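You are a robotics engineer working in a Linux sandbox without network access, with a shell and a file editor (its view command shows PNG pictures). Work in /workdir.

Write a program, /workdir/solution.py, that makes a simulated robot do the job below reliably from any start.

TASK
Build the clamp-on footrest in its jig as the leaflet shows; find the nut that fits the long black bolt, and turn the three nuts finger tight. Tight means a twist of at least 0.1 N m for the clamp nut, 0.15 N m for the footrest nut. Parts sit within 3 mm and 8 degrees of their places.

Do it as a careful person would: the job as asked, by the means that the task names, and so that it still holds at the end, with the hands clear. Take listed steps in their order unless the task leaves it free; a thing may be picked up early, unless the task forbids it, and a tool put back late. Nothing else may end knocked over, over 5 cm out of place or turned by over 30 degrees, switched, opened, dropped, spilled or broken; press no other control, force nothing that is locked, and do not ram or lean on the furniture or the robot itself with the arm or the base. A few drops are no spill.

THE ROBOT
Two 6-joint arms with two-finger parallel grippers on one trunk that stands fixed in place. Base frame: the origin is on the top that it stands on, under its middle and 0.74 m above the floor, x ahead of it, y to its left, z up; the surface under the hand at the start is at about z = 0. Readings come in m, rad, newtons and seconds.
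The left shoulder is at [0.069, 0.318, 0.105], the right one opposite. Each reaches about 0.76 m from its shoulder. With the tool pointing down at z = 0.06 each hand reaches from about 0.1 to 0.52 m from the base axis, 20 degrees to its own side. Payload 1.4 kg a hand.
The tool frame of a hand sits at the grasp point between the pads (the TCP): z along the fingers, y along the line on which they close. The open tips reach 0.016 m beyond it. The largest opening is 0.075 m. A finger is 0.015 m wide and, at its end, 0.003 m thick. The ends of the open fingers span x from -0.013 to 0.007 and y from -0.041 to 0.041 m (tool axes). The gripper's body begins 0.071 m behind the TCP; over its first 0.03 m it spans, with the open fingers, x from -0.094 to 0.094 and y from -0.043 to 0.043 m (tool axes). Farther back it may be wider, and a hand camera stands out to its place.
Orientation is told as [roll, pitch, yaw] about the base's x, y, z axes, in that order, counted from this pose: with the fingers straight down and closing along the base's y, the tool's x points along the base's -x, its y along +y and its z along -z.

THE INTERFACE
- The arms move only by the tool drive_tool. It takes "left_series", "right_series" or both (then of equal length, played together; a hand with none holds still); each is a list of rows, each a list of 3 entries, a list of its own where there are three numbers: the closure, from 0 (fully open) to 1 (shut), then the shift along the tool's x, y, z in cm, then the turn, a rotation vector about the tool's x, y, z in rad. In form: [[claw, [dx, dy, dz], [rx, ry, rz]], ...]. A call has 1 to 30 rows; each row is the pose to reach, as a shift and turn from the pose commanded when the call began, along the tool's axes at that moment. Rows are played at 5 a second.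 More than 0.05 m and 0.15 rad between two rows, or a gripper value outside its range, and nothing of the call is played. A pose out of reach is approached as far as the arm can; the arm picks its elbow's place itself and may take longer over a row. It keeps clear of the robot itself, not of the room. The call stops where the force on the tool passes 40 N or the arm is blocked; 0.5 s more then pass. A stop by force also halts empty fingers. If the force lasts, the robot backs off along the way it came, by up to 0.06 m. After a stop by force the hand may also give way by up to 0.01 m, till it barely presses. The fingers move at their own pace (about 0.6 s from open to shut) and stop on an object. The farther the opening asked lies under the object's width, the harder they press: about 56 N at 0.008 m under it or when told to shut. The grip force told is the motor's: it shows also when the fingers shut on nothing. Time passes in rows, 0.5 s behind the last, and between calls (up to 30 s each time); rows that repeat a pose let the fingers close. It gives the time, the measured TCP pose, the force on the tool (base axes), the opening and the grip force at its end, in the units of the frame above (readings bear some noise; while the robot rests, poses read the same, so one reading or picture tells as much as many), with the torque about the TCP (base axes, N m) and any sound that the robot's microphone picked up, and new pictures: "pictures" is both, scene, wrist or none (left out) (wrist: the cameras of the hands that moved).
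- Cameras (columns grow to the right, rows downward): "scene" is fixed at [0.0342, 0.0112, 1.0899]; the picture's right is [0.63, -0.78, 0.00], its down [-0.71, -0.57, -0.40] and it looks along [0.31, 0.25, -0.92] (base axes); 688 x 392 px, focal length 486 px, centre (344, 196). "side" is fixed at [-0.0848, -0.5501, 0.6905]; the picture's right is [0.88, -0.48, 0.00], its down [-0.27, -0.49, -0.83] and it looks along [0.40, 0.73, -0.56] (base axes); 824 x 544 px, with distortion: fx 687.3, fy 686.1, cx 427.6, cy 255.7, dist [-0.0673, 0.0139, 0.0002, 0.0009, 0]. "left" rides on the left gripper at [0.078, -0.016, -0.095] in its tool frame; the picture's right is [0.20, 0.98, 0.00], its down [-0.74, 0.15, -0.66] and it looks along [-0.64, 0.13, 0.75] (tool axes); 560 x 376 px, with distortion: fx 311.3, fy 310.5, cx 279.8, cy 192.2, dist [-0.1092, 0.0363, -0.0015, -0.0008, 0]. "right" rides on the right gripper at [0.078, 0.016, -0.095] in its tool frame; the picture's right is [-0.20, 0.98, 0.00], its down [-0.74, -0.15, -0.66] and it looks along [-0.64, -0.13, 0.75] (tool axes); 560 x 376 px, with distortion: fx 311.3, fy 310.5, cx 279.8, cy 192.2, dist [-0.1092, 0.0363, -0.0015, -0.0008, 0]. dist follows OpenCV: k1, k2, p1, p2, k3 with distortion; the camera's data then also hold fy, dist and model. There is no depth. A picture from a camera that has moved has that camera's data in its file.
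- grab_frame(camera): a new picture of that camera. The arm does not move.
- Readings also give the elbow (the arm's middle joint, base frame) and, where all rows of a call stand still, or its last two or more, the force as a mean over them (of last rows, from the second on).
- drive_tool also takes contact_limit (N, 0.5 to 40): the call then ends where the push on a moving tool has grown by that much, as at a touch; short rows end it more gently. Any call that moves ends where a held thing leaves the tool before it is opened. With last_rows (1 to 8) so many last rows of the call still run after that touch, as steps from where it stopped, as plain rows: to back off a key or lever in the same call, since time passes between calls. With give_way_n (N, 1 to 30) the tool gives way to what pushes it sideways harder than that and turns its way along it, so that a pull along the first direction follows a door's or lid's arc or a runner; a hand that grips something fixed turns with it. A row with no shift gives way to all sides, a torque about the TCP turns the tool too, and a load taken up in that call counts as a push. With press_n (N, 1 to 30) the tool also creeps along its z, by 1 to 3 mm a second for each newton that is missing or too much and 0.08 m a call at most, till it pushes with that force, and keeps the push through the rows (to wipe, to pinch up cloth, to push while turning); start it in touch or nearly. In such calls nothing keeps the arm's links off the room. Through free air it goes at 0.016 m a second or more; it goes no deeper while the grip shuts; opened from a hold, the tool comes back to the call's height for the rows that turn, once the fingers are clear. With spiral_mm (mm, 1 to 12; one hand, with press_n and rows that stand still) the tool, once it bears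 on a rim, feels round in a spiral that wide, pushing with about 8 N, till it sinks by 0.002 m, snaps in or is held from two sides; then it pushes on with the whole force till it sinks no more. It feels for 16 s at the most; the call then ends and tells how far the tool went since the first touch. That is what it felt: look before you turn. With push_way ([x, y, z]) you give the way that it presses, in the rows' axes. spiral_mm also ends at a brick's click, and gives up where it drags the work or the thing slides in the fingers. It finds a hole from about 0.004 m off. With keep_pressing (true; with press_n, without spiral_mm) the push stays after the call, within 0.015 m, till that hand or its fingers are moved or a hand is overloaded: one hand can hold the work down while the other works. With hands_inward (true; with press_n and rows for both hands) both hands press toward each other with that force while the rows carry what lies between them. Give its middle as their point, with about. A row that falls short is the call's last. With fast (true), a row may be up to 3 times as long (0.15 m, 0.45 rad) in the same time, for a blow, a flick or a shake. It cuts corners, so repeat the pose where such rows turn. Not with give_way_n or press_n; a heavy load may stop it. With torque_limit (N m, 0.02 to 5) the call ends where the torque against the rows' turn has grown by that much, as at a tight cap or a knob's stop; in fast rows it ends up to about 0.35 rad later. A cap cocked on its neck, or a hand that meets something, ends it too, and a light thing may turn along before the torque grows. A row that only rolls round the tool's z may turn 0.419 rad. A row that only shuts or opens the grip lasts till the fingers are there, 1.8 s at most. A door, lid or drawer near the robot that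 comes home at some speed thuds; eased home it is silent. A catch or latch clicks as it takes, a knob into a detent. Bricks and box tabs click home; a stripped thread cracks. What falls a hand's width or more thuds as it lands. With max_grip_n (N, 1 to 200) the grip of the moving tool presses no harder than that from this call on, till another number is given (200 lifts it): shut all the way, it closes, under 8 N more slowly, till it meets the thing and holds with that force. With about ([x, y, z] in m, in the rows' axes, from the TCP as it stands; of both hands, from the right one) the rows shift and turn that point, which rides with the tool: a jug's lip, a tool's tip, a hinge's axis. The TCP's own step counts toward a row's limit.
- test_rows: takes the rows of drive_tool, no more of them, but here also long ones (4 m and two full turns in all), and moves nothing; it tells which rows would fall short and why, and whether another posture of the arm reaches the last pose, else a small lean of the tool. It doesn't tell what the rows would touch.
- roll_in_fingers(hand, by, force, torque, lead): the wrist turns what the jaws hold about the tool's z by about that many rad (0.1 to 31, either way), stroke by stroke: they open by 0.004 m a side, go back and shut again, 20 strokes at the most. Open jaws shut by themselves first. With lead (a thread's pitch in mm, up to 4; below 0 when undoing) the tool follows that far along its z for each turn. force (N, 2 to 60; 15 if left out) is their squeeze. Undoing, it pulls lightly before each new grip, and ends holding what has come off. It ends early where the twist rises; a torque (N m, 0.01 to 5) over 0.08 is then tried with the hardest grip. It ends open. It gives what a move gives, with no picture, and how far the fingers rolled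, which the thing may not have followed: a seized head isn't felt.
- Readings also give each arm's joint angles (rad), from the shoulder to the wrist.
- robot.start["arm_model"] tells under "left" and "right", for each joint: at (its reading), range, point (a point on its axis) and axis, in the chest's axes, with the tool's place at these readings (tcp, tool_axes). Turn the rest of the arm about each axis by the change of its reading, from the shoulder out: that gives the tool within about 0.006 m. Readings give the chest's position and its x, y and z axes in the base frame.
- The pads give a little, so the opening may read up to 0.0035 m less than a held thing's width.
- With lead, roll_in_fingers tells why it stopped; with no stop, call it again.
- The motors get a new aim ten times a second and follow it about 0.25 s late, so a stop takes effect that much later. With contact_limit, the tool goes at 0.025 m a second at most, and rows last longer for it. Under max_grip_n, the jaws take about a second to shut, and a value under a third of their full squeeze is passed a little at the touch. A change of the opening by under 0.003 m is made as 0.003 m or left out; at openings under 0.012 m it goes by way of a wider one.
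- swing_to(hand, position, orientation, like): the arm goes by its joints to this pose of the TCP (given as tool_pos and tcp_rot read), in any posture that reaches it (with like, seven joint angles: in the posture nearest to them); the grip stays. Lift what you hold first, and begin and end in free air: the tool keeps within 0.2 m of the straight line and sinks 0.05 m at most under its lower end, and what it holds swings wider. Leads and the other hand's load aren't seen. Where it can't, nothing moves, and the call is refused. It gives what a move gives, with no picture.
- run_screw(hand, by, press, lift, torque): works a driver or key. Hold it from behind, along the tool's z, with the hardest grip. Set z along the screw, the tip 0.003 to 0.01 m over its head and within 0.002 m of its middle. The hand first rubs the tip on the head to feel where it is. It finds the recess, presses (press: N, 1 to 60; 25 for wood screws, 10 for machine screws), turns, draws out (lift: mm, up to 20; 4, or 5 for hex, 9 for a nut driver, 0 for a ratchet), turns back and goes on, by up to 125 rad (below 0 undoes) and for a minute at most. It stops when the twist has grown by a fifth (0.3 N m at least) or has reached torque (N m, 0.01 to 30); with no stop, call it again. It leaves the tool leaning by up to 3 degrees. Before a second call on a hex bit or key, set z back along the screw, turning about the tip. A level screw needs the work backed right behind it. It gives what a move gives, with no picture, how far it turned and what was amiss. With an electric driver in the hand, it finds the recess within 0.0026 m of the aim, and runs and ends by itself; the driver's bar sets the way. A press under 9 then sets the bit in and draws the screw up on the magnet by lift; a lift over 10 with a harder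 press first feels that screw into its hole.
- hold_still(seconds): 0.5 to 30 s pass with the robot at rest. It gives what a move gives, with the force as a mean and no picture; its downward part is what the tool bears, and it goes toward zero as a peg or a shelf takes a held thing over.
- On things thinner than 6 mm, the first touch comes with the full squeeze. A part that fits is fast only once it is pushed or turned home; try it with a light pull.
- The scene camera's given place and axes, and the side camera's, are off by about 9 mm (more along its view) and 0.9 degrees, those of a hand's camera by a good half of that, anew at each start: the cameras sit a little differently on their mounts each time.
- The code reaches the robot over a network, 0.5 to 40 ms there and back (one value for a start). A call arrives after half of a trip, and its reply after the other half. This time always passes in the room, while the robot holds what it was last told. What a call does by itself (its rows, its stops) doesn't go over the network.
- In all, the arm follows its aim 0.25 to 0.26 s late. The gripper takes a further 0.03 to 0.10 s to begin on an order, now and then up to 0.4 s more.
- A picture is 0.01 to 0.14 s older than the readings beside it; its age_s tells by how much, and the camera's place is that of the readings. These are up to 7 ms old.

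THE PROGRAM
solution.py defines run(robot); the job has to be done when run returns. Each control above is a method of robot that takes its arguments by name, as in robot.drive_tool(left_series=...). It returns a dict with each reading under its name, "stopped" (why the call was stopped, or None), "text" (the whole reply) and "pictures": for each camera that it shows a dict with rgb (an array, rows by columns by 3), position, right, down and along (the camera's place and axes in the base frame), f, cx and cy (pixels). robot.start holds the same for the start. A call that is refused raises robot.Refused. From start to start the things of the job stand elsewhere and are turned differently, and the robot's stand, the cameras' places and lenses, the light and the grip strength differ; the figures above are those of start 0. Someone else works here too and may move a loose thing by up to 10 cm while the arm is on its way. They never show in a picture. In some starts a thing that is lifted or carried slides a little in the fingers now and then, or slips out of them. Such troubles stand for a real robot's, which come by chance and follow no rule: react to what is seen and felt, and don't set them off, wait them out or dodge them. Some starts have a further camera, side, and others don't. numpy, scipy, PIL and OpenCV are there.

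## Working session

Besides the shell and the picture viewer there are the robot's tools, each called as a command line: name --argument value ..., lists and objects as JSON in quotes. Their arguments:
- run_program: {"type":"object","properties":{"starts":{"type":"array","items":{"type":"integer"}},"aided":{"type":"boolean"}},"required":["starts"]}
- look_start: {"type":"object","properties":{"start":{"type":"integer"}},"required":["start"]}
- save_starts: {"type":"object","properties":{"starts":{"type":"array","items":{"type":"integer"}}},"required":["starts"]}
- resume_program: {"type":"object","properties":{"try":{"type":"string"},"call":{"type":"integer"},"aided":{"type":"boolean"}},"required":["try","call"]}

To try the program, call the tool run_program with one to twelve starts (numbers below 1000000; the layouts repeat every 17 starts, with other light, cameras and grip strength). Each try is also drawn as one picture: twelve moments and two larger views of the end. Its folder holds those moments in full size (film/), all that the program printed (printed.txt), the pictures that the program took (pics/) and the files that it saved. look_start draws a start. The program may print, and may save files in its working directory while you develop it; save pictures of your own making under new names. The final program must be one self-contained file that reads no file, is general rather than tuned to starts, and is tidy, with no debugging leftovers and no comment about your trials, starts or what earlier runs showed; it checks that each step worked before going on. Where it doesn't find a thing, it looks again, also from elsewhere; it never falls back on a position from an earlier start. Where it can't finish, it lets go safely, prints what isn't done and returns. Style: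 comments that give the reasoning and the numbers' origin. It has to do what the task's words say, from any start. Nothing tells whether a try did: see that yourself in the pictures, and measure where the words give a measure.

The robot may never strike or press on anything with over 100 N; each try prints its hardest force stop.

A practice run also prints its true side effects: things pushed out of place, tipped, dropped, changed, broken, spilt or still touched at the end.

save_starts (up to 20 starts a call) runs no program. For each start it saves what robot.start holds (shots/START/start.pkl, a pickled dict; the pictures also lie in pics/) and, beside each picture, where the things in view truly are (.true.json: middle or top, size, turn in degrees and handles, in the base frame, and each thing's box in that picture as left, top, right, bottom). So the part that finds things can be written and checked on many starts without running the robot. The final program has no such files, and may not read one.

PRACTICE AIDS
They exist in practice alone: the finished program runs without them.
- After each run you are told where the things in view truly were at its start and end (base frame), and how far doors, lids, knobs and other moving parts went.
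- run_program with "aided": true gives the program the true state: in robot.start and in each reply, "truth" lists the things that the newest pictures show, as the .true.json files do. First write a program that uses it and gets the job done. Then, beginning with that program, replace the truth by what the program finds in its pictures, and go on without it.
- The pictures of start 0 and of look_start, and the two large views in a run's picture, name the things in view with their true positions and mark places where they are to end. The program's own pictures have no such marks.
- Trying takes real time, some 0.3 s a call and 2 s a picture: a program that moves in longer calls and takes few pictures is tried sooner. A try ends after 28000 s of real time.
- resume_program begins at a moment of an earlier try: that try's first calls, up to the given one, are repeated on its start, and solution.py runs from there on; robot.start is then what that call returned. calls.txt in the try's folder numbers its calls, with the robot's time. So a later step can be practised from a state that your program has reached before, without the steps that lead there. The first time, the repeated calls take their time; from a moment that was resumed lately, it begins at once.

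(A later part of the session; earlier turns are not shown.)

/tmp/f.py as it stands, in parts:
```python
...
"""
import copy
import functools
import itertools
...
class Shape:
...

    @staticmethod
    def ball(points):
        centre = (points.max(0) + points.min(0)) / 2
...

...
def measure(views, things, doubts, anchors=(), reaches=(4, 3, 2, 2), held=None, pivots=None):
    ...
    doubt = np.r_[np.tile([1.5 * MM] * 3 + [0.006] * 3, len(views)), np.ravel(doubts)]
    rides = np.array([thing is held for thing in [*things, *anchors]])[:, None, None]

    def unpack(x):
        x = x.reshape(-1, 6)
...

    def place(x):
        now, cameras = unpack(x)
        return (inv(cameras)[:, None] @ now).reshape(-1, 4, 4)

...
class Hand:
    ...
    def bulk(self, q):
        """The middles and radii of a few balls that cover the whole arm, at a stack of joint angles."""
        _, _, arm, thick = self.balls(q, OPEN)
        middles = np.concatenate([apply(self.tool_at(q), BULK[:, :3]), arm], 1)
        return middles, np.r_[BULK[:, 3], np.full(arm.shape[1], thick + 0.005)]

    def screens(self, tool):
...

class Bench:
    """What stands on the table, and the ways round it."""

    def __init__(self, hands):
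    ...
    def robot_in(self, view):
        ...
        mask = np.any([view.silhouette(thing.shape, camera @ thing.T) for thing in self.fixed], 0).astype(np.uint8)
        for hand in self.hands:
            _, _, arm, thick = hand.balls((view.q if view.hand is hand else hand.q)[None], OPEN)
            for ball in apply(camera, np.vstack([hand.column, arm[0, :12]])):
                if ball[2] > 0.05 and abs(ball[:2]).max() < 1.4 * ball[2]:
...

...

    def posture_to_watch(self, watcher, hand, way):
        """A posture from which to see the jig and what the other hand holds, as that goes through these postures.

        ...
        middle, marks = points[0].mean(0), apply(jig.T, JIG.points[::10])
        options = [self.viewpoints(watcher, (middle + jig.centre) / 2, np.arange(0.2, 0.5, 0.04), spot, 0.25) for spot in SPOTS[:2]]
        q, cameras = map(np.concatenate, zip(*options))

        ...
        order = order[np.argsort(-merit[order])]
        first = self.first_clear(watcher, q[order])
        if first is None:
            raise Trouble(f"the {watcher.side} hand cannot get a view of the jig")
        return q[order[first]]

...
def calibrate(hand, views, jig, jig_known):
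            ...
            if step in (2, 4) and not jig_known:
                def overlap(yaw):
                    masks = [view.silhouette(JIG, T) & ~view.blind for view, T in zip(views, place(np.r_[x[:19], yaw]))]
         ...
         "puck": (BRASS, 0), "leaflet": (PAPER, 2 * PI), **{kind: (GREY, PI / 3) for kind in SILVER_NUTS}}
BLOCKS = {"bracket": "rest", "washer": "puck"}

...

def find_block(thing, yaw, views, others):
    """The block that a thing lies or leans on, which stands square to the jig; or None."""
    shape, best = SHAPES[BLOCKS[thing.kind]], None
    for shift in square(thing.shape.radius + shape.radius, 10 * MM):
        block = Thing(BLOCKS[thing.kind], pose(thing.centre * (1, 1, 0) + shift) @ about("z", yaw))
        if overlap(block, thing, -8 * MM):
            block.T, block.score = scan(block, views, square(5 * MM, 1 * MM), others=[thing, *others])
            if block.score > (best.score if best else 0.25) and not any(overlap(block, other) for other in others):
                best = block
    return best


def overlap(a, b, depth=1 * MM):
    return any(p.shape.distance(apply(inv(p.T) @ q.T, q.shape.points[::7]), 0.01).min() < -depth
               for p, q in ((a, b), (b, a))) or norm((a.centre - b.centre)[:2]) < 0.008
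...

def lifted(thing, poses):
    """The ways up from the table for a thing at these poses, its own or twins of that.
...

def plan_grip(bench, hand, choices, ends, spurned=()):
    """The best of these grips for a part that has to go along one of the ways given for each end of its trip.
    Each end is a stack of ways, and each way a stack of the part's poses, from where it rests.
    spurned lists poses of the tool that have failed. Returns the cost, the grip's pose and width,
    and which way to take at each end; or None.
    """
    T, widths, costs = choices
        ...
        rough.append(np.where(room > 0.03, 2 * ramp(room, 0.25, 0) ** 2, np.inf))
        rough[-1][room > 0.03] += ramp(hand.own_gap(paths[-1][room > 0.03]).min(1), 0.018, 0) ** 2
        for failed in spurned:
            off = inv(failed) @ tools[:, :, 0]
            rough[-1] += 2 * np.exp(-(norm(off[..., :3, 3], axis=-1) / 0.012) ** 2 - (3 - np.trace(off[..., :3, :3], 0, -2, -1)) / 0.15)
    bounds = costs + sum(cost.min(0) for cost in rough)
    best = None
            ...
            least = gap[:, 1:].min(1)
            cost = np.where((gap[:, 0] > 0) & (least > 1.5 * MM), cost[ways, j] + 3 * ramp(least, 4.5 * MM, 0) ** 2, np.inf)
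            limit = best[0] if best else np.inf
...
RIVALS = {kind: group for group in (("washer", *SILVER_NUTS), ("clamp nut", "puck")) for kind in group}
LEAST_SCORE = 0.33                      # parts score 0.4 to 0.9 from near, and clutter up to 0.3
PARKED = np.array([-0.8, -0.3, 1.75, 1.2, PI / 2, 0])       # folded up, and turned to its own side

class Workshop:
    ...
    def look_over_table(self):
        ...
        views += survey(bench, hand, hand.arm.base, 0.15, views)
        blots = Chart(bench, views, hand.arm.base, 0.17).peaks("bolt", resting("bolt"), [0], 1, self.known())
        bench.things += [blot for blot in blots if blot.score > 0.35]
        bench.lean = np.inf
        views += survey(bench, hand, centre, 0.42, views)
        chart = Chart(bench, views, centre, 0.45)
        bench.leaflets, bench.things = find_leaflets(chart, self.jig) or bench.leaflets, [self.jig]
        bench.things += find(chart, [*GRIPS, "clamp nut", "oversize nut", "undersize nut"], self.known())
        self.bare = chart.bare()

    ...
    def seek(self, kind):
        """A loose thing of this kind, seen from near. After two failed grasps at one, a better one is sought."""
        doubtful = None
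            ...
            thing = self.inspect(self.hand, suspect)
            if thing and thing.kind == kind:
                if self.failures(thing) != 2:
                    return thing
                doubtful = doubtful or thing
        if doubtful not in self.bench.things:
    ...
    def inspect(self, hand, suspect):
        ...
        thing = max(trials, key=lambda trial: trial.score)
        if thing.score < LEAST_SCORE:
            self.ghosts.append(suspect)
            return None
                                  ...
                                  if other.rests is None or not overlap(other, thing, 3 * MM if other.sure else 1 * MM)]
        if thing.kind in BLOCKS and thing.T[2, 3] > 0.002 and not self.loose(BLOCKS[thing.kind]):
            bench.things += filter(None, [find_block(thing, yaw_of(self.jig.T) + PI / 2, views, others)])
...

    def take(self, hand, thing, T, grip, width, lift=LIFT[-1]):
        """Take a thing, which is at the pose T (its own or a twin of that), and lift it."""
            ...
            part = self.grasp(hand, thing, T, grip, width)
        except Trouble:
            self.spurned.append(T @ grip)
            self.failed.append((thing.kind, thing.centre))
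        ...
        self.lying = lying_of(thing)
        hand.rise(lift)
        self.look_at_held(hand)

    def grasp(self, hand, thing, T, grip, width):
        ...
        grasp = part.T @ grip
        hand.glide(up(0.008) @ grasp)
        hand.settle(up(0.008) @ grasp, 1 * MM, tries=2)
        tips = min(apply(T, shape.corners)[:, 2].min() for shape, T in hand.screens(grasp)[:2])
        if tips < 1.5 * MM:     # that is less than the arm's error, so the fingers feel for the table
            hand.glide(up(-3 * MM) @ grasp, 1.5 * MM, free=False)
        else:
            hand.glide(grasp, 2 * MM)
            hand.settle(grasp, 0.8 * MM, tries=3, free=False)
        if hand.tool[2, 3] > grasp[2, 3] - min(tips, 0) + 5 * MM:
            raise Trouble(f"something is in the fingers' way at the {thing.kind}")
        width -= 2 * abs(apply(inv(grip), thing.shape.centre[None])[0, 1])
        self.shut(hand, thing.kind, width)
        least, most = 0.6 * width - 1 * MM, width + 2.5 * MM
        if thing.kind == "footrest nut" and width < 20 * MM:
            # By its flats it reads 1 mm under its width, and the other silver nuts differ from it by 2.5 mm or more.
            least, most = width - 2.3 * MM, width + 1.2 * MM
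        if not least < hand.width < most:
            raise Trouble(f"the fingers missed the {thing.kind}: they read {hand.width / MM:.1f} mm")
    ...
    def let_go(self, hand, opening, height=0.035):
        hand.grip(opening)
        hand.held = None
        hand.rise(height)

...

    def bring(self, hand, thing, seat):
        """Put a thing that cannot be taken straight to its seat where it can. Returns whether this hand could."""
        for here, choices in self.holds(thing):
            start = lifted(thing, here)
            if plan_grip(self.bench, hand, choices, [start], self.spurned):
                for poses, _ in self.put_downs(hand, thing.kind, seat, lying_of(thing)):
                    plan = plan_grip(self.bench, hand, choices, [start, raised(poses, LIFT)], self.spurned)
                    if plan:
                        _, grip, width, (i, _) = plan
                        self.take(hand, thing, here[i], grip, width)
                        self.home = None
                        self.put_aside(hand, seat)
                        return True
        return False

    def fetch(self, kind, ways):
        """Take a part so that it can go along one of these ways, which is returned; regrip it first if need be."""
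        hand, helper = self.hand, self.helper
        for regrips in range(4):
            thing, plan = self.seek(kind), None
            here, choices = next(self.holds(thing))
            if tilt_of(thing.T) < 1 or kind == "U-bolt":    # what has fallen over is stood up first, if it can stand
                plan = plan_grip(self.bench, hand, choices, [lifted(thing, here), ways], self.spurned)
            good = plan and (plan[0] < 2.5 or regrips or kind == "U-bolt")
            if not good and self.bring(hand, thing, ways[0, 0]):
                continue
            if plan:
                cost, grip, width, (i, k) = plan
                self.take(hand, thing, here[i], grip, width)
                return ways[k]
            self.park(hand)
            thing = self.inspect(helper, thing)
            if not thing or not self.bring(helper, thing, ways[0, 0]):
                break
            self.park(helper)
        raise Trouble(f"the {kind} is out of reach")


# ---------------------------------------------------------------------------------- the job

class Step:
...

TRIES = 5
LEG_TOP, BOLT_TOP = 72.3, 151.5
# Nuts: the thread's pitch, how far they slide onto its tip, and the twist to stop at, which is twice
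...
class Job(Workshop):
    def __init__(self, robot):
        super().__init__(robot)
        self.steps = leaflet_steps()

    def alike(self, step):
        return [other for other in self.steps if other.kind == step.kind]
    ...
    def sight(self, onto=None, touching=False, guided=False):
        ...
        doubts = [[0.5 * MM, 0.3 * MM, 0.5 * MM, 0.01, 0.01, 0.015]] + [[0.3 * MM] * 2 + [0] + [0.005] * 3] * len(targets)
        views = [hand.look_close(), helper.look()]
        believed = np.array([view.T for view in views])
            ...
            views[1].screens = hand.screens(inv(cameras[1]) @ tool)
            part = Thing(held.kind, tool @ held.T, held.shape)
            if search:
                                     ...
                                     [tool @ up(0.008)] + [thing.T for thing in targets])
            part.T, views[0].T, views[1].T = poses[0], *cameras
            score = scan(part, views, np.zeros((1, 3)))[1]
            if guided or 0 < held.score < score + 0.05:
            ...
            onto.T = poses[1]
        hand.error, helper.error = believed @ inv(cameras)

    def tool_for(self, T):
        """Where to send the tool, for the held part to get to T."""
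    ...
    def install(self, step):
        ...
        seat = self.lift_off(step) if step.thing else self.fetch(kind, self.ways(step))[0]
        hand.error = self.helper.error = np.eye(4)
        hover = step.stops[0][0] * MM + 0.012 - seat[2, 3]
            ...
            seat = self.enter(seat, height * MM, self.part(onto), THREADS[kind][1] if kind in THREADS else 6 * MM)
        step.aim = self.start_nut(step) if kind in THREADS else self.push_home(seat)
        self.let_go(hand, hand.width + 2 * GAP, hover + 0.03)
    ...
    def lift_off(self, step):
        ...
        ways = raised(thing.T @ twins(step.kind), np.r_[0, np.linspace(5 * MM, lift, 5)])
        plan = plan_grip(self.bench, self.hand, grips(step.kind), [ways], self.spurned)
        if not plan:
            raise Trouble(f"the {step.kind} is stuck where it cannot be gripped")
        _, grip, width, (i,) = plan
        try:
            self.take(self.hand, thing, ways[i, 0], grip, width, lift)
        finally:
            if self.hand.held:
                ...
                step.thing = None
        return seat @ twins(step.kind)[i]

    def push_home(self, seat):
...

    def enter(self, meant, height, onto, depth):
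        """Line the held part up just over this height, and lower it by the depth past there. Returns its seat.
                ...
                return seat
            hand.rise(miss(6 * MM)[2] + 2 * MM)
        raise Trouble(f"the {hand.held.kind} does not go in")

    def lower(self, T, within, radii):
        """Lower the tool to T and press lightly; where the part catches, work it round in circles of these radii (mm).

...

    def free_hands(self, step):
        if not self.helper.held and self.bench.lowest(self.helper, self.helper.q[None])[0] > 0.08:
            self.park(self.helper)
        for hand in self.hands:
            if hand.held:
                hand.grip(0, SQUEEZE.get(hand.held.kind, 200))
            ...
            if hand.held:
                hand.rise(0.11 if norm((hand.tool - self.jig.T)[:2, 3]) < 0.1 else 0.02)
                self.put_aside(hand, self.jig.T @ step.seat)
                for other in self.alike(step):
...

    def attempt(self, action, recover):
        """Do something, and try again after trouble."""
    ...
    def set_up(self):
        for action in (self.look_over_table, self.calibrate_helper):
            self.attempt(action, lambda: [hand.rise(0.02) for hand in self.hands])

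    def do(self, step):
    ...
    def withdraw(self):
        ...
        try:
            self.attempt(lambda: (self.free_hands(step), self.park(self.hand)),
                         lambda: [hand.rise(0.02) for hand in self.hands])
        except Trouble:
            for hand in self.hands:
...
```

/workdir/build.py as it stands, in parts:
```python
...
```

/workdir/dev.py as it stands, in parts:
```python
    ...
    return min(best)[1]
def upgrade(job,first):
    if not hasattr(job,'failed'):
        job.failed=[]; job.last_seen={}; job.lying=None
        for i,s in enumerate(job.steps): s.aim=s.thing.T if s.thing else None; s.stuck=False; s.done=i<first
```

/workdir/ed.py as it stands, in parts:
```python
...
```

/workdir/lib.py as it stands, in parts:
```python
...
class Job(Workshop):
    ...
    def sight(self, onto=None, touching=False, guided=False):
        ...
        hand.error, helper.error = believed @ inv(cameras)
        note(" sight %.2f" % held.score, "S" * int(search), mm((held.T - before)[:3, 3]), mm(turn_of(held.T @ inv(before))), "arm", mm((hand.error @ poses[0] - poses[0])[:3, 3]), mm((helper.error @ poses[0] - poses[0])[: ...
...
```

```bash
cd /workdir; python3 - <<'EOF'
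from rp import *
L=dev.load('runs/026_start66')
for n,k,r in L:
    if n=='drive_tool' and ('out of reach' in r['text'] or 275<r['_n']<300 and 0):
        rows=k.get('left_series') or k.get('right_series'); print(r['_n'],len(rows),r['left_tool_pos'],r['left_width'],[ (a[:60],str(b)[:200]) for a,b in r.items() if 'reach' in a])
        if r['_n']>200: last=r['_n']
for n,k,r in L:
    if n=='note:over': print('over'); c=9
    elif 'c' in dir() and c and '_n' in r and n!='test_rows': c-=1; print(r['_n'],n,r.get('left_tool_pos'),r.get('left_tcp_rot'),r.get('left_force'),r.get('left_width'),[ (t['centre'],t['tilt']) for t in r.get('truth',[]) if 'bolt' in t['name'] and 'long' in t['name']])
EOF
ls runs/026_start66 runs/026_start66/film; tail -5 runs/026_start66/printed.txt | cut -c1-300
```

```text
164 7 [0.1192, 0.2585, 0.1374] 0.0224 [('left hand out of reach, approached as far as the arm can', "row 3 (row 3: the arm would meet the robot's body; short by 0.003 m and 0.0 rad)")]
229 11 [0.1196, 0.2499, 0.06] 0.075 [('left hand out of reach, approached as far as the arm can', "row 1 (row 1: the arm would meet the robot's body; short by 0.003 m and 0.0 rad)")]
233 11 [0.1198, 0.25, 0.0601] 0.075 [('left hand out of reach, approached as far as the arm can', "row 1 (row 1: the arm would meet the robot's body; short by 0.009 m and 0.017 rad)")]
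237 11 [0.1198, 0.2501, 0.0602] 0.075 [('left hand out of reach, approached as far as the arm can', "row 1 (row 1: the arm would meet the robot's body; short by 0.005 m and 0.0 rad)")]
239 7 [0.1199, 0.2501, 0.0602] 0.075 [('left hand out of reach, approached as far as the arm can', "row 1 (row 1: the arm would meet the robot's body; short by 0.007 m and 0.0 rad)")]
241 7 [0.1199, 0.2501, 0.0603] 0.075 [('left hand out of reach, approached as far as the arm can', "row 1 (row 1: the arm would meet the robot's body; short by 0.005 m and 0.0 rad)")]
243 8 [0.1198, 0.2498, 0.0613] 0.075 [('left hand out of reach, approached as far as the arm can', "row 1 (row 1: the arm would meet the robot's body; short by 0.003 m and 0.0 rad)")]
245 8 [0.1197, 0.2499, 0.0615] 0.075 [('left hand out of reach, approached as far as the arm can', "row 1 (row 1: the arm would meet the robot's body; short by 0.003 m and 0.0 rad)")]
over
222 drive_tool [0.1174, 0.2318, 0.0269] [0.002, 0.34, -0.01] [-0.3, 0.9, 1.4] 0.0745 [([0.117, 0.254, 0.053], 0)]
223 drive_tool [0.1172, 0.2319, 0.0209] [-0.007, 0.34, -0.024] [1.1, 0.5, 9.3] 0.0745 [([0.117, 0.254, 0.053], 0)]
224 drive_tool [0.1161, 0.2347, 0.0209] [0.003, 0.347, -0.023] [0.5, 2.1, 11.2] 0.0394 [([0.117, 0.242, 0.053], 0)]
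225 drive_tool [0.1177, 0.2493, 0.024] [0.075, 0.342, -0.042] [5.2, 6.3, 14.8] 0.0742 [([0.117, 0.242, 0.053], 0)]
226 drive_tool [0.1187, 0.2502, 0.0586] [0.075, 0.346, -0.047] [0.0, -0.5, -1.9] 0.075 [([0.117, 0.242, 0.053], 0)]
227 drive_tool [0.1188, 0.2501, 0.0587] [0.075, 0.346, -0.047] [0.4, 0.1, -2.1] 0.075 [([0.117, 0.242, 0.053], 0)]
228 drive_tool [0.1189, 0.2501, 0.0587] [0.075, 0.344, -0.047] [0.5, -0.3, -2.9] 0.075 [([0.117, 0.242, 0.053], 0)]
229 drive_tool [0.1196, 0.2499, 0.06] [0.075, 0.344, -0.047] [-0.2, 0.1, -1.9] 0.075 [([0.117, 0.242, 0.053], 0)]
230 drive_tool [0.1196, 0.2499, 0.0601] [0.075, 0.344, -0.047] [-0.3, 0.2, -2.5] 0.075 [([0.117, 0.242, 0.053], 0)]
runs/026_start66:
calls.txt
film
film.png
log.pkl
notes.txt
pics
printed.txt
s0.ck
s0.key
solution.py

runs/026_start66/film:
00_0s.png
01_23s.png
02_55s.png
03_78s.png
04_101s.png
05_141s.png
06_204s.png
07_256s.png
08_309s.png
09_368s.png
10_471s.png
11_568s.png
Trouble: the left arm stopped: out of reach
Trouble: the left arm stopped: out of reach
Trouble: the left arm stopped: out of reach
Trouble: the left arm stopped: out of reach
Trouble: the left arm stopped: out of reach
```

```bash
cd /workdir; python3 - <<'EOF'
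from rp import *
L=dev.load('runs/026_start66'); ims=[]
for n,k,r in L:
    if r.get('_n') in(223,224,225): print(r['time'],r['left_grip_force'],r['left_joint angles'],r['left_moment'],{a:b for a,b in r.items() if 'sound' in a or 'heard' in a})
    if n=='grab_frame' and 218<r['_n']<222: ims.append(bgr(r['pictures']['left']['rgb']))
f=cv2.imread('runs/026_start66/film/11_568s.png'); print(f.shape)
cv2.imwrite('v/a.png',np.hstack([ims[-1],cv2.resize(f,(f.shape[1]*376//f.shape[0],376))]))
EOF
```

```text
546.1 0.0 [0.422, -0.166, 0.0, 2.527, 1.093, 1.435, 0.377] [0.24, -0.31, -0.05] {}
547.7 50.2 [0.417, -0.162, 0.0, 2.527, 1.1, 1.443, 0.374] [-0.1, -0.68, 0.11] {}
548.8 0.1 [0.41, -0.161, 0.0, 2.517, 1.133, 1.52, 0.347] [-0.35, -0.32, 0.27] {}
(400, 640, 3)
```

View /workdir/v/a.png

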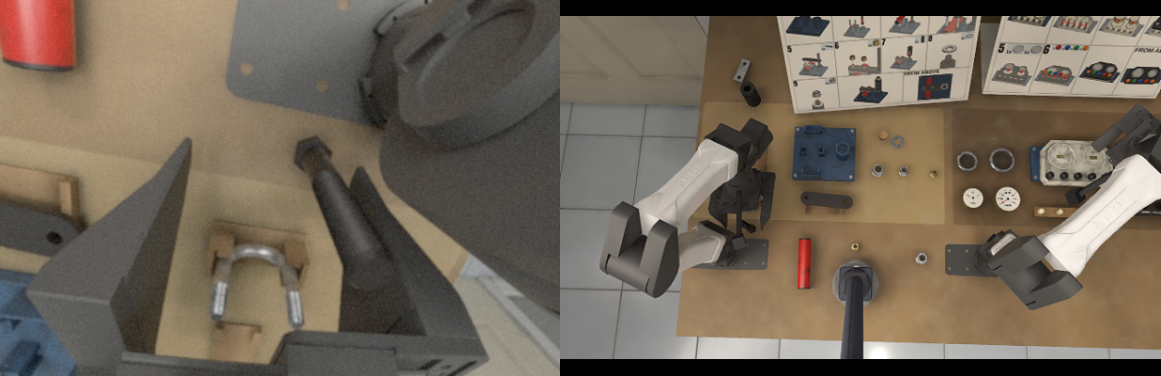

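```bash
cd /workdir; cp -r src old/src_026; grep -h "^ block" runs/02[3-6]*/notes.txt | sed 's/np.float64//' | sort | tr '\n' ' ' | cut -c1-1200; sed -n '/^class Thing/,/^def /p' src/b_shapes.py; sed -n '/^class View/,/def pixels/p' src/d_view.py; grep -n -A8 "def on_level" src/*.py; sed -n '/^SHAPES/,/^}/p' src/b_shapes.py
```

```text
 block [((0.38), '[-121.0,-3.1]')]  block [((0.38), '[-122.2,-1.7]')]  block [((0.38), '[-122.8,-3.1]')]  block [((0.38), '[14.4,-412.8]')]  block [((0.4), '[-121.6,-3.4]')]  block [((0.41), '[-122.0,-1.9]')]  block [((0.46), '[-120.8,-4.2]')]  block [((0.46), '[-121.8,-3.4]')]  block [((0.47), '[49.4,-137.6]')]  block [((0.49), '[-121.6,-5.4]')]  block [((0.5), '[-120.7,-3.7]')]  block [((0.5), '[-122.2,-2.9]')]  block [((0.51), '[-120.9,-3.5]')]  block [((0.51), '[-123.1,-3.2]')]  block [((0.53), '[-123.4,-2.5]')]  block [((0.53), '[-124.1,-1.1]')]  block [((0.58), '[-121.5,-2.6]')]  block [((0.58), '[49.4,-140.5]')]  block [((0.59), '[-119.8,-3.3]')]  block [((0.59), '[50.3,-137.2]')]  block [((0.62), '[-121.7,-2.8]')]  block [((0.68), '[55.1,-141.7]')] 
class Thing:
    """A shape at a pose."""

    def __init__(self, kind, T, shape=None):
        self.kind, self.T, self.shape = kind, T, shape or SHAPES[kind]
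        self.score = 0          # how well it fits the pictures
        self.rests = None       # of a loose thing: the ways in which it may be lying
        self.rest = np.eye(4)   # and the one in which it does
        self.sure = False       # whether it has been seen from near

    @property
    def centre(self):
        return apply(self.T, self.shape.centre[None])[0]

    @property
    def place(self):
        """The level pose on the table under its middle."""
        return pose(self.centre * (1, 1, 0)) @ about("z", yaw_of(self.T @ inv(self.rest)))
class View:
    """A picture with its camera; T is the camera's pose (x right, y down, z along the view)."""

    def __init__(self, picture):
        self.rgb = np.asarray(picture["rgb"])
        self.focal = np.array([picture["f"], picture.get("fy", picture["f"])])
        self.middle = np.array([picture["cx"], picture["cy"]])
        self.lens = np.array(picture.get("dist", np.zeros(5)), float)
        self.T = pose(picture["position"], Rotation.from_matrix(
            np.transpose([picture["right"], picture["down"], picture["along"]])).as_rotvec())
        self.blind = np.zeros(self.rgb.shape[:2], bool)
        self.screens = []       # shapes that ride with the camera, and their poses in its frame
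        self.load = None        # the shape of what its hand holds
        # The square root evens out edges in light and shade; two colour channels go with it.
        root = np.sqrt(self.rgb.astype(np.float32) + 8) * 16
        grey = root.mean(2)
        self.image = np.dstack([grey, (root[..., 0] - root[..., 2]) / 2, root[..., 1] - grey])

    def grain(self):
        """The direction of the edge at each pixel, as a complex number with twice its angle, up to 1 long."""
        smooth = cv2.GaussianBlur(self.image, (0, 0), 0.7)
        slope = (cv2.Sobel(smooth, cv2.CV_32F, 1, 0) + 1j * cv2.Sobel(smooth, cv2.CV_32F, 0, 1)) / 8
        return ((slope ** 2).sum(2) / ((abs(slope) ** 2).sum(2) + 3 ** 2)).astype(np.complex64)

    def grains(self):
        """The grain spread over 0, 2, 4 and 8 pixels, and made up so that a lone edge is nearly as strong."""
        parts = np.dstack([self.grain.real, self.grain.imag])
        spread = [cv2.GaussianBlur(parts, (0, 0), s) @ np.complex64([1, 1j]) * (1 + s * s / 3) ** 0.5 for s in (2, 4, 8)]
        return np.array([self.grain] + [grain / np.maximum(abs(grain), 1) for grain in spread])

    def pixels(self, points):
src/d_view.py:51:    def on_level(self, pixels, z):
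src/d_view.py-52-        """Where the rays of these pixels meet the height z."""
src/d_view.py-53-        K = np.array([[self.focal[0], 0, self.middle[0]], [0, self.focal[1], self.middle[1]], [0, 0, 1]])
src/d_view.py-54-        xy = cv2.undistortPoints(np.array(pixels, float).reshape(-1, 1, 2), K, self.lens).reshape(-1, 2)
src/d_view.py-55-        rays = np.c_[xy, np.ones(len(xy))] @ self.T[:3, :3].T
src/d_view.py-56-        return self.T[:3, 3] + rays * ((z - self.T[2, 3]) / np.minimum(rays[:, 2:], -1e-3))
src/d_view.py-57-
src/d_view.py-58-    def read(self, image, pixels, *layers):
src/d_view.py-59-        u, v = np.moveaxis((pixels + 0.5).astype(int), -1, 0)
SHAPES = {
    "bolt": Shape([cylinder(11, 0, 7.5, n=6), cylinder(6, 7.5, 105)]),
    "U-bolt": u_bolt_shape(),
    "tube": Shape([cylinder(r, -half, half, n=32)[:, [2, 0, 1]] for r, half in ((14, 52), (13.9, 55))]),
    "saddle": saddle_shape(),
    "bracket": Shape([np.vstack([cylinder(15, 0, 6, s * 45.5) for s in (-1, 1)])],
                     [ring(r, z, x) for r, x in BRACKET_HOLES for z in (0, 6)]),
    "rubber": rubber_shape(),
    "washer": Shape([cylinder(16, 0, 3, n=32)], [ring(7.5, 3)]),
    "clamp nut": nut_shape(8.9, 7.45, 4.3, 11),
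    "footrest nut": nut_shape(13, 11, 7, 14),           # M12, as the long bolt is
    "oversize nut": nut_shape(15, 12.8, 8.4, 15),
    "undersize nut": nut_shape(11.5, 9.5, 6.2, 13),
    "rest": Shape([box(-39, 39, -21.2, 21.2, 0, 2.8)] + [box(s * 39, s * 44.5, -21.2, 21.2, 0, 10) for s in (-1, 1)]),
    "puck": Shape([cylinder(10, 0, 10)]),               # the wooden blocks under the bracket and the washer
    # A3 card that leans back at 63 degrees; its origin is in the middle of its front edge.
    "leaflet": Shape([np.array([(x, y, z) for x, z in ((0, 0), (135, 265), (193, 0)) for y in (-210, 210)], float)], step=6),
}
```

```bash
cd /workdir; cat > e.py <<'EOF'
from ed import *
between('d_view','    def on_level','    def read(','')
sub('d_view','''        self.load = None        # the shape of what its hand holds
''','''        self.load = None        # the shape of what its hand holds
        self.crept = np.eye(4)  # where the other hand's load was in this picture, against where it is now
''')
sub('d_view','''    rides = np.array([thing is held for thing in [*things, *anchors]])[:, None, None]
''','''    rides = np.array([thing is held for thing in [*things, *anchors]])[:, None, None]
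    crept = np.where(rides, np.array([view.crept for view in views])[:, None], np.eye(4))
''')
sub('d_view','return (inv(cameras)[:, None] @ now).reshape','return (inv(cameras)[:, None] @ crept @ now).reshape')

# ---- hand
sub('e_hand','''        """The middles and radii of a few balls that cover the whole arm, at a stack of joint angles."""
        _, _, arm, thick = self.balls(q, OPEN)
        middles = np.concatenate([apply(self.tool_at(q), BULK[:, :3]), arm], 1)
        return middles, np.r_[BULK[:, 3], np.full(arm.shape[1], thick + 0.005)]
''','''        """The middles and radii of a few balls that cover the whole arm and its load, at a stack of joint angles."""
        _, _, arm, thick = self.balls(q, OPEN)
        balls = BULK
        if self.held:
            load = apply(self.held.T, self.held.shape.corners[::len(self.held.shape.corners) // 8 + 1])
            balls = np.vstack([BULK, np.c_[load, np.full(len(load), 0.015)]])
        middles = np.concatenate([apply(self.tool_at(q), balls[:, :3]), arm], 1)
        return middles, np.r_[balls[:, 3], np.full(arm.shape[1], thick + 0.005)]
''')

# ---- plan
sub('f_plan','''

class Bench:''','''# The ways up from the table: straight, and slanting to eight sides (so far aside for each unit of height).
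SLANTS = np.vstack([np.zeros(3), ring(1.5, 0, n=8)])


def way_up(heights, slant=SLANTS[0], knee=8 * MM):
    """The shifts that lead straight up to the knee, and slanting from there; for one slant or a stack."""
    heights = np.asarray(heights)[:, None]
    return pose(heights * (0, 0, 1) + np.maximum(heights - knee, 0) * slant[..., None, :])


class Bench:''')
sub('f_plan','''    @staticmethod
    def viewpoints(''','''    def back_off(self, hand, height):
        """Go up by this height: straight, or slanting away where the robot's own body is in the way."""
        knee = max(8 * MM - self.lowest(hand, hand.q[None])[0], 0)
        paths = hand.solve(way_up(np.linspace(0, height, int(height / 0.003) + 2)[1:], SLANTS, knee) @ hand.tool)
        if not hand.own_gap(paths[0]).min() < 0.015:
            return hand.rise(height)
        gaps = self.clearance(hand, paths.reshape(-1, 6), held=hand.held).reshape(len(paths), -1)
        hand.follow(paths[(gaps[:, 3:].min(1, initial=1) + gaps.mean(1)).argmax()], free=False)

    @staticmethod
    def viewpoints(''')
between('f_plan','    def posture_to_watch(','        options = [self.viewpoints(watcher','''    def posture_to_watch(self, watcher, hand, way, first=None):
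        """A posture from which to see the jig and what the other hand holds, as that goes through these postures.

        It is to tell how far the part is from the holding hand's own camera or, given a first such
        posture, from there. So the best view is the one in which the part's edges would move the most
        if it slid along that camera's rays.
        """
        held, tools, jig = hand.held, hand.tool_at(way), next(thing for thing in self.things if thing.kind == "jig")
        part, theirs = tools[0] @ held.T, (tools[0] @ hand.mount())[:3, 3]
        points = apply(tools @ held.T, held.shape.points[::len(held.shape.points) // 40 + 1])
        middle, marks = points[0].mean(0), apply(jig.T, JIG.points[::10])
        if first is not None:
            theirs = np.r_[(watcher.tool_at(first) @ watcher.mount())[:2, 3], middle[2]]
''')
sub('f_plan','''        first = self.first_clear(watcher, q[order])
        if first is None:
            raise Trouble(f"the {watcher.side} hand cannot get a view of the jig")
        return q[order[first]]''','''        best = self.first_clear(watcher, q[order])
        if best is None:
            raise Trouble(f"the {watcher.side} hand cannot get a view of the jig")
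        return q[order[best]]''')

# ---- find
sub('h_find','''BLOCKS = {''','''# How well each kind's edges usually fit from near. What fits less than two thirds as well is something else.
FITS = {"bolt": 0.7, "U-bolt": 0.53, "tube": 0.8, "saddle": 0.72, "bracket": 0.72, "rubber": 0.8, "washer": 0.83,
        "clamp nut": 0.46, "puck": 0.5, **{kind: 0.62 for kind in SILVER_NUTS}}
BLOCKS = {''')
between('h_find','def find_block(','def overlap(','''def find_block(thing, yaw, views, others):
    """The block that a thing lies on, leans on or lies beside, which stands square to the jig; or None."""
    shape, best, flat = SHAPES[BLOCKS[thing.kind]], None, thing.T[2, 3] < 2 * MM
    for shift in square(thing.shape.radius + shape.radius + 10 * MM, 10 * MM):
        block = Thing(BLOCKS[thing.kind], pose(thing.centre * (1, 1, 0) + shift) @ about("z", yaw))
        if overlap(block, thing, (-18 if flat else -8) * MM) and not (flat and overlap(block, thing, 2.5 * MM)):
            block.T, block.score = scan(block, views, square(5 * MM, 1 * MM), others=[thing, *others])
            if block.score > (best.score if best else 0.35 if flat else 0.25):
                best = best if any(overlap(block, other) for other in others) else block
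    return best


''')
sub('h_find','''apply(inv(p.T) @ q.T, q.shape.points[::7]), 0.01).min()''','''apply(inv(p.T) @ q.T, q.shape.points[::7]), 0.02).min()''')

# ---- grip
between('i_grip','def lifted(','def plan_grip(','''def own_width(thing, grip, width):
    """A thing's width in a grip, which may start from beside it."""
    return width - 2 * abs(apply(inv(grip), thing.shape.centre[None])[0, 1])


def lifted(hand, thing, poses):
    """The ways up from the table for a thing at these poses, its own or twins of that; slant by slant.

    Only next to the arm's base is there a need to slant. A thing that leans is gripped aslant,
    where the lower finger rides on the table till it has closed.
    """
    tilt = tilt_of(thing.T)
    sunk = (GAP + 4 * MM) * np.sin(tilt) - apply(thing.T, thing.shape.corners)[:, 2].min()
    slants = SLANTS if norm(thing.centre[:2] - hand.arm.base) < 0.12 else SLANTS[:1]
    ways = way_up(LIFT, slants)[:, None] @ up(max(sunk, 0) * (thing.kind == "bracket" and tilt < 1)) @ poses[:, None]
    return ways.reshape(-1, len(LIFT), 4, 4)


''')
sub('i_grip','def plan_grip(bench, hand, choices, ends, spurned=()):','def plan_grip(bench, hand, choices, ends, thing=None, spurned=()):')
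sub('i_grip','''    spurned lists poses of the tool that have failed. Returns the cost, the grip's pose and width,
    and which way to take at each end; or None.
''','''    thing is the part, if it has yet to be taken, and spurned lists poses of the tool that have failed.
    Returns the cost, the grip's pose and width, and which way to take at each end; or None.
''')
sub('i_grip','''        rough[-1][room > 0.03] += ramp(hand.own_gap(paths[-1][room > 0.03]).min(1), 0.018, 0) ** 2
        for failed in spurned:
            off = inv(failed) @ tools[:, :, 0]
            rough[-1] += 2 * np.exp(-(norm(off[..., :3, 3], axis=-1) / 0.012) ** 2 - (3 - np.trace(off[..., :3, :3], 0, -2, -1)) / 0.15)
''','''        gap = hand.own_gap(paths[-1][room > 0.03]).min(1)
        rough[-1][room > 0.03] += np.where(gap > -3 * MM, np.maximum(1.4 - gap / 0.013, 0) ** 2, np.inf)
        for failed in spurned:      # it is the same with the fingers' places changed
            off = inv(failed) @ tools[:, :, 0]
            turn = 2 - abs(off[..., 1, 1]) - off[..., 2, 2]
            rough[-1] += 2 * np.exp(-(norm(off[..., :3, 3], axis=-1) / 0.012) ** 2 - turn / 0.1)
''')
sub('i_grip','''            cost = np.where((gap[:, 0] > 0) & (least''','''            if thing and not chosen and own_width(thing, T[j], widths[j]) < widths[j] - GAP:
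                for opening in np.linspace(own_width(thing, T[j], widths[j]), widths[j], 3):     # they close a long way
                    gap[:, 0] = np.minimum(gap[:, 0], bench.clearance(hand, q[ways, j, 0], opening, skip=[thing]))
            cost = np.where((gap[:, 0] > 0) & (least''')

# ---- work
sub('j_work','''LEAST_SCORE = 0.33                      # parts score 0.4 to 0.9 from near, and clutter up to 0.3
''','')
sub('j_work','''        blots = Chart(bench, views, hand.arm.base, 0.17).peaks("bolt", resting("bolt"), [0], 1, self.known())
        bench.things += [blot for blot in blots if blot.score > 0.35]
        note("near bolt", [(mm(t.centre), t.score) for t in bench.things[1:]])
''','''        for blot in Chart(bench, views, hand.arm.base, 0.17).peaks("bolt", resting("bolt"), [0], 1, self.known()):
            blot.rests = laid_out("bolt")
            bench.things += [blot] * int(blot.score > 0.35)
        note("near bolt", [(mm(t.centre), t.score) for t in bench.things[1:]])
''')
sub('j_work','''        bench.leaflets, bench.things = find_leaflets(chart, self.jig) or bench.leaflets, [self.jig]
        bench.things += find(chart, [*GRIPS, "clamp nut", "oversize nut", "undersize nut"], self.known())
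''','''        bench.leaflets = find_leaflets(chart, self.jig) or bench.leaflets
        bench.things += find(chart, [*GRIPS, "clamp nut", "oversize nut", "undersize nut"], self.known())
''')
sub('j_work','''        """A loose thing of this kind, seen from near. After two failed grasps at one, a better one is sought."""''',
'''        """A loose thing of this kind, seen from near. After two failed grasps at a doubtful one, a better one is sought."""''')
sub('j_work','''            if thing and thing.kind == kind:
                if self.failures(thing) != 2:
                    return thing
''','''            if thing and thing.kind == kind and not (doubtful and thing.score < 0.9 * doubtful.score):
                if self.failures(thing) != 2 or (thing.score > 0.9 * FITS[kind] and "nut" not in kind):
                    return thing
''')
sub('j_work','        if thing.score < LEAST_SCORE:\n            self.ghosts','        if thing.score < FITS[thing.kind] * (2 / 3 if tilt_of(thing.T) < 1 else 0.55):\n            self.ghosts')
sub('j_work','if thing.kind in BLOCKS and thing.T[2, 3] > 0.002 and not','if thing.kind in BLOCKS and not')
between('j_work','    def take(','        except Trouble:\n            self.spurned','''    def take(self, hand, thing, poses, plan, lift=LIFT[-1]):
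        """Take a thing that may have any of these poses, as planned, and lift it."""
        _, grip, width, (way, *_) = plan
        bench, opening, T, slant = self.bench, width + 2 * GAP, poses[way % len(poses)], SLANTS[way // len(poses)]
        top = apply(T, thing.shape.corners)[:, 2].max() - (T @ grip)[2, 3] + TIP
        over = hand.solve(way_up(np.linspace(0.02, LIFT[-1] if slant.any() else top + 0.018, 8), slant) @ T @ grip)
        good = (hand.arm.room(over) > 0.03) & (bench.clearance(hand, over, opening) > 0.003) & (hand.own_gap(over) > 0.006)
        hand.grip(opening)
        try:
            bench.travel(hand, over[max(np.cumprod(good).sum() - 1, 0)])
            part = self.grasp(hand, thing, T, grip, width)
''')
sub('j_work','        hand.rise(lift)\n','        bench.back_off(hand, lift)\n')
sub('j_work','''        hand.held = None
        hand.rise(height)''','''        hand.held = None
        self.bench.back_off(hand, height)''')
between('j_work','''        hand.glide(up(0.008) @ grasp)''','        self.shut(hand, thing.kind, width)','''        tips = min(apply(T, shape.corners)[:, 2].min() for shape, T in hand.screens(grasp)[:2])
        with contextlib.suppress(Stopped):      # next to its own body, the robot may refuse the last millimetres
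            hand.glide(up(0.008) @ grasp)
            hand.settle(up(0.008) @ grasp, 1 * MM, tries=2)
            if tips < 1.5 * MM:     # that is less than the arm's error, so the fingers feel for the table
                hand.glide(up(-3 * MM) @ grasp, 1.5 * MM, free=False)
                hand.follow(hand.q, free=False)     # and ease off, or they would stick to it as they close
            else:
                hand.glide(grasp, 2 * MM)
                hand.settle(grasp, 0.8 * MM, tries=3, free=False)
        note(" at", mm((hand.tool - grasp)[:3, 3]), mm(tips), hand.reply[hand.side + "_force"])
        if hand.tool[2, 3] > grasp[2, 3] - min(tips, 0) + 5.5 * MM or norm((hand.tool - grasp)[:2, 3]) > GAP:
            raise Trouble(f"something is in the fingers' way at the {thing.kind}")
        width = own_width(thing, grip, width)
''')
between('j_work','    def bring(',None,'''    def bring(self, hand, thing, seat):
        """Put a thing that cannot be taken straight to its seat where it can. Returns whether this hand could."""
        options = []
        for here, choices in self.holds(thing):
            start = lifted(hand, thing, here)
            plan = plan_grip(self.bench, hand, choices, [start], thing, self.spurned)
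            if plan:
                options.append((plan[0] + 0.5 * len(options), here, choices, start))
                if plan[0] < 0.8:
                    break
        for _, here, choices, start in sorted(options, key=lambda option: option[0]):
            for poses, _ in self.put_downs(hand, thing.kind, seat, lying_of(thing)):
                plan = plan_grip(self.bench, hand, choices, [start, raised(poses, LIFT)], thing, self.spurned)
                if plan:
                    note("bring", hand.side, thing.kind, "%.2f" % plan[0], "lean %.2f" % tilt_of(start[plan[3][0], 0] @ plan[1] @ DOWN), "slant", plan[3][0] // len(here), "width", mm(plan[2]))
                    self.take(hand, thing, here, plan)
                    self.home = None
                    self.put_aside(hand, seat)
                    return True
        return False

    def fetch(self, kind, ways):
        """Take a part so that it can go along one of these ways, which is returned; regrip it first if need be."""
        hand, helper = self.hand, self.helper
        for regrips in range(4):
            thing, plan = self.seek(kind), None
            here, choices = next(self.holds(thing))
            if tilt_of(thing.T) < 1 or kind == "U-bolt":    # what has fallen over is stood up first, if it can stand
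                plan = plan_grip(self.bench, hand, choices, [lifted(hand, thing, here), ways], thing, self.spurned)
            good = plan and (plan[0] < 2.5 or regrips or kind == "U-bolt")
            if not good and self.bring(hand, thing, ways[0, 0]):
                continue
            if plan:
                note(kind, "plan %.2f pitch %.1f" % (plan[0], -np.arctan2(-plan[1][2, 0], -plan[1][2, 2])), mm(plan[1][:3, 3]), "slant", plan[3][0] // len(here))
                self.take(hand, thing, here, plan)
                return ways[plan[3][1]]
            self.park(hand)
            thing = self.inspect(helper, thing)
            if not thing or not self.bring(helper, thing, ways[0, 0]):
                break
            self.park(helper)
        raise Trouble(f"the {kind} is out of reach")
''')
sub('a_geom','import copy\n','import contextlib\nimport copy\n')

# ---- job
sub('k_job','TRIES = 5\n','TRIES = 8\nLEAST_SCORE = 0.33      # parts in the jig score 0.4 to 0.9, and an empty seat up to 0.3\n')
sub('k_job','''        self.steps = leaflet_steps()
''','''        self.steps = leaflet_steps()
        self.lookouts = []      # the postures from which the helper watches a part go in, each with its error there
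''')
between('k_job','''        views = [hand.look_close(), helper.look()]''','''            part = Thing(held.kind, tool @ held.T''','''        watched = []
        for q, _ in self.lookouts:
            if norm(helper.q - q) > 0.1:
                self.bench.travel(helper, q)
            watched.append((helper.look(), hand.tool))
        views = [hand.look_close()]
        for view, then in watched:
            view.crept = then @ inv(hand.tool)
            views.append(view)
        believed = np.array([view.T for view in views])
        cameras = inv([hand.error] + [error for _, error in self.lookouts]) @ believed
        # The part is first taken to be where it was, and is only sought elsewhere if that fits worse than it did.
        for search in (False, True):
            tool = cameras[0] @ inv(hand.mount())
            for view, T in zip(views, cameras):
                view.T, view.screens = T, view.screens if view.hand is hand else hand.screens(inv(T) @ tool)
''')
sub('k_job','''            part.T, views[0].T, views[1].T = poses[0], *cameras
''','''            for item, T in zip([part, *views], [poses[0], *cameras]):
                item.T = T
''')
sub('k_job','''        hand.error, helper.error = believed @ inv(cameras)
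''','''        hand.error, *errors = believed @ inv(cameras)
        self.lookouts = [(q, error) for (q, _), error in zip(self.lookouts, errors)][::-1]     # the next begins from here
''')
sub('k_job',''', mm((helper.error @ poses[0] - poses[0])[:3, 3]))''',''', *[mm((e @ poses[0] - poses[0])[:3, 3]) for e in errors])''')
sub('k_job','''    def tool_for(self, T):''','''    def add_lookout(self, way):
        """Give the helper one more place to watch from, while the building hand goes through these postures.

        One is mostly enough; but if the holding hand's camera sees little of the jig, nothing else
        tells how far the part is along the helper's line of sight.
        """
        first = self.lookouts[0][0] if self.lookouts else None
        self.lookouts.append((self.bench.posture_to_watch(self.helper, self.hand, way, first), np.eye(4)))

    def tool_for(self, T):''')
between('k_job','''        hand.error = self.helper.error = np.eye(4)''','''        step.aim = self.start_nut''','''        hand.error, self.lookouts = np.eye(4), []
        hover = step.stops[0][0] * MM + 0.012 - seat[2, 3]
        # It may slide down on the way, so it arrives as much higher as the arm allows.
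        path = hand.solve(self.tool_for(up(np.r_[hover - 0.012, 0, hover + np.arange(0, 0.03, 0.005)]) @ seat))
        path = path[np.cumprod(hand.arm.room(path) > 0.02).astype(bool)]
        if len(path) < 3:
            raise Trouble(f"the {kind} has slid too far in the fingers")
        bench.travel(hand, path[-1])
        for _ in range(2 if kind == "bracket" else 1):      # that one hides the jig from the hand that holds it
            self.add_lookout(path[[0, 1, -1]])
        step.aim = seat
        for k, (height, onto) in enumerate(step.stops):
            if k:
                self.slide_down(seat, (height + 9) * MM, self.part(onto))
            depth = THREADS[kind][1] if kind in THREADS else 6 * MM
            seat = self.enter(seat, height * MM, self.part(onto), depth, path[[0, 1, -1]])
''')
sub('k_job','''        plan = plan_grip(self.bench, self.hand, grips(step.kind), [ways], self.spurned)
        if not plan:
            raise Trouble(f"the {step.kind} is stuck where it cannot be gripped")
        _, grip, width, (i,) = plan
        try:
            self.take(self.hand, thing, ways[i, 0], grip, width, lift)
''','''        plan = plan_grip(self.bench, self.hand, grips(step.kind), [ways], thing, self.spurned)
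        if not plan:
            raise Trouble(f"the {step.kind} is stuck where it cannot be gripped")
        try:
            self.take(self.hand, thing, ways[:, 0], plan, lift)
''')
sub('k_job','''        return seat @ twins(step.kind)[i]
''','''        return seat @ twins(step.kind)[plan[3][0]]

    def slide_down(self, seat, height, onto):
        """Lower the held part along the bolt to this height. It may catch where the thread meets the shank."""
        for aside in POKES[:5]:
            if self.lower(self.tool_for(pose(aside) @ self.lined_up(seat, height, onto)), 3 * MM, (0, 1, 2)):
                return
            self.hand.rise(6 * MM)
            self.sight(guided=True)
        raise Trouble(f"the {self.hand.held.kind} does not go down")
''')
sub('k_job','def enter(self, meant, height, onto, depth):','def enter(self, meant, height, onto, depth, way):')
sub('k_job','''            hand.rise(miss(6 * MM)[2] + 2 * MM)
''','''            hand.rise(miss(6 * MM)[2] + 2 * MM)
            if len(self.lookouts) < 2:
                self.add_lookout(way)
                self.sight(onto)
''')
between('k_job','    def free_hands(','        for hand in self.hands:\n            if hand.held:\n                hand.grip(0','''    def free_hands(self, step):
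        if not self.helper.held and self.bench.lowest(self.helper, self.helper.q[None])[0] > 0.08:
            with contextlib.suppress(Trouble):      # it is tried again when the other hand has moved
                self.park(self.helper)
''')
sub('k_job','''                hand.rise(0.11 if norm((hand.tool - self.jig.T)[:2, 3]) < 0.1 else 0.02)
''','''                self.bench.back_off(hand, 0.11 if norm((hand.tool - self.jig.T)[:2, 3]) < 0.1 else 0.02)
''')
sub('k_job','''            self.attempt(action, lambda: [hand.rise(0.02) for hand in self.hands])
''','''            self.attempt(action, self.lift_hands)
''')
sub('k_job','''            self.attempt(lambda: (self.free_hands(step), self.park(self.hand)),
                         lambda: [hand.rise(0.02) for hand in self.hands])
''','''            self.attempt(lambda: (self.free_hands(step), self.park(self.hand)), self.lift_hands)
''')
sub('k_job','''    def attempt(self''','''    def lift_hands(self):
        for hand in self.hands:
            self.bench.back_off(hand, 0.02)

    def attempt(self''')
sub('dev.py',"def upgrade(job,first):\n","def upgrade(job,first):\n    job.lookouts=[]\n    for h in job.hands:\n        if h.sample: h.sample.crept=np.eye(4)\n")
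EOF
python3 e.py && python3 build.py && python3 final.py /tmp/f.py; sed -n '/Trouble: the bracket does not go/,$p;/come down on/,$p' runs/026_start65/notes.txt | uniq | cut -c1-110 | head -24; python3 - <<'EOF'
from rp import *
c=0
for n,k,r in dev.load('runs/026_start65'):
    if n=='drive_tool' and 'out of reach' in r['text'] and c<3:
        c+=1; print(r['_n'],len(list(k.values())[0]),r['right_tool_pos'],r['right_joint angles'],r['left_tool_pos'],r['left_joint angles'],[ (a[:20],str(b)[:200]) for a,b in r.items() if 'reach' in a])
EOF
```

```text
long 1137 132
2599 lines
Trouble: the left hand has come down on something
put down bracket [179.1,43.0,4.0] 0.0
 held 0.84 0.82 0.0 -0.5
inspect bracket 3 [0.84] bracket [179.8,45.6,0.0] 0.0
bracket plan 1.43 pitch 0.5 [27.1,0.0,16.0]
 over 0.71 [0.5,0.0,0.0]
 at [-0.3,-0.3,2.1] 0.4
 held 0.75 0.74 0.5 -0.5
 sight 0.72 S [0.6,-0.0,0.0] [-1.5,2.6,1.1] arm [-0.4,-0.6,0.4] [-1.2,0.0,-0.3]
 sight 0.73  [0.0,-0.0,-0.1] [-1.6,0.3,-0.6] arm [-0.1,-0.2,0.5] [-1.0,0.3,-0.3]
  miss [1.7,0.3,1.8]
 sight 0.73  [-0.0,-0.0,-0.1] [-0.6,0.8,0.1] arm [-0.5,0.7,0.5] [-1.1,0.3,-0.3]
  miss [0.3,0.8,-0.3]
  caught [1.0,-0.8,5.5] 0 [3.5, 0.4, 3.1]
  caught [1.1,-1.6,5.1] 1 [0.2, -0.1, 4.0]
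 sight 0.75  [-0.0,-0.0,-0.1] [-1.0,2.4,-0.7] arm [-0.1,0.1,0.1] [-0.9,-0.2,-0.0]
  in False [0.0,0.0,0.0] [-0.2,1.6,-6.2]
 sight 0.76  [0.1,-0.0,-0.0] [-0.4,-1.7,0.8] arm [-0.1,-0.1,0.5] [-1.1,0.1,-0.6]
  miss [-0.7,-0.1,0.6]
 sight 0.75  [-0.1,0.0,-0.0] [0.1,1.6,-0.4] arm [0.5,0.8,0.6] [-0.9,0.0,-0.4]
  in True [0.0,0.0,0.0] [-0.6,0.6,2.3]
  caught [0.6,-4.6,10.6] 0 [-1.6, 1.9, 4.3]
  caught [0.3,-2.6,9.8] 1 [0.6, 3.1, 7.0]
  caught [0.5,-3.5,9.9] 2 [-0.8, 2.1, 6.0]
803 30 [0.1946, 0.186, 0.2456] [1.41, 0.562, 0.0, 0.749, 1.157, 2.07, 0.7] [0.3491, 0.1984, 0.1074] [-0.072, 0.105, 0.0, 1.967, 1.108, 1.042, 1.506] [('right hand out of re', 'row 3 (row 3: the arm would meet the other arm; short by 0.009 m and 0.017 rad)')]
805 30 [0.1947, 0.1857, 0.2443] [1.41, 0.565, 0.0, 0.747, 1.164, 2.07, 0.7] [0.3491, 0.1983, 0.1074] [-0.072, 0.105, 0.0, 1.967, 1.108, 1.042, 1.506] [('right hand out of re', 'row 1 (row 1: the arm would meet the other arm; short by 0.011 m and 0.035 rad)')]
807 30 [0.1947, 0.1857, 0.2444] [1.41, 0.565, 0.0, 0.745, 1.164, 2.07, 0.7] [0.3491, 0.1983, 0.1075] [-0.072, 0.105, 0.0, 1.967, 1.108, 1.042, 1.506] [('right hand out of re', 'row 1 (row 1: the arm would meet the other arm; short by 0.014 m and 0.052 rad)')]
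```

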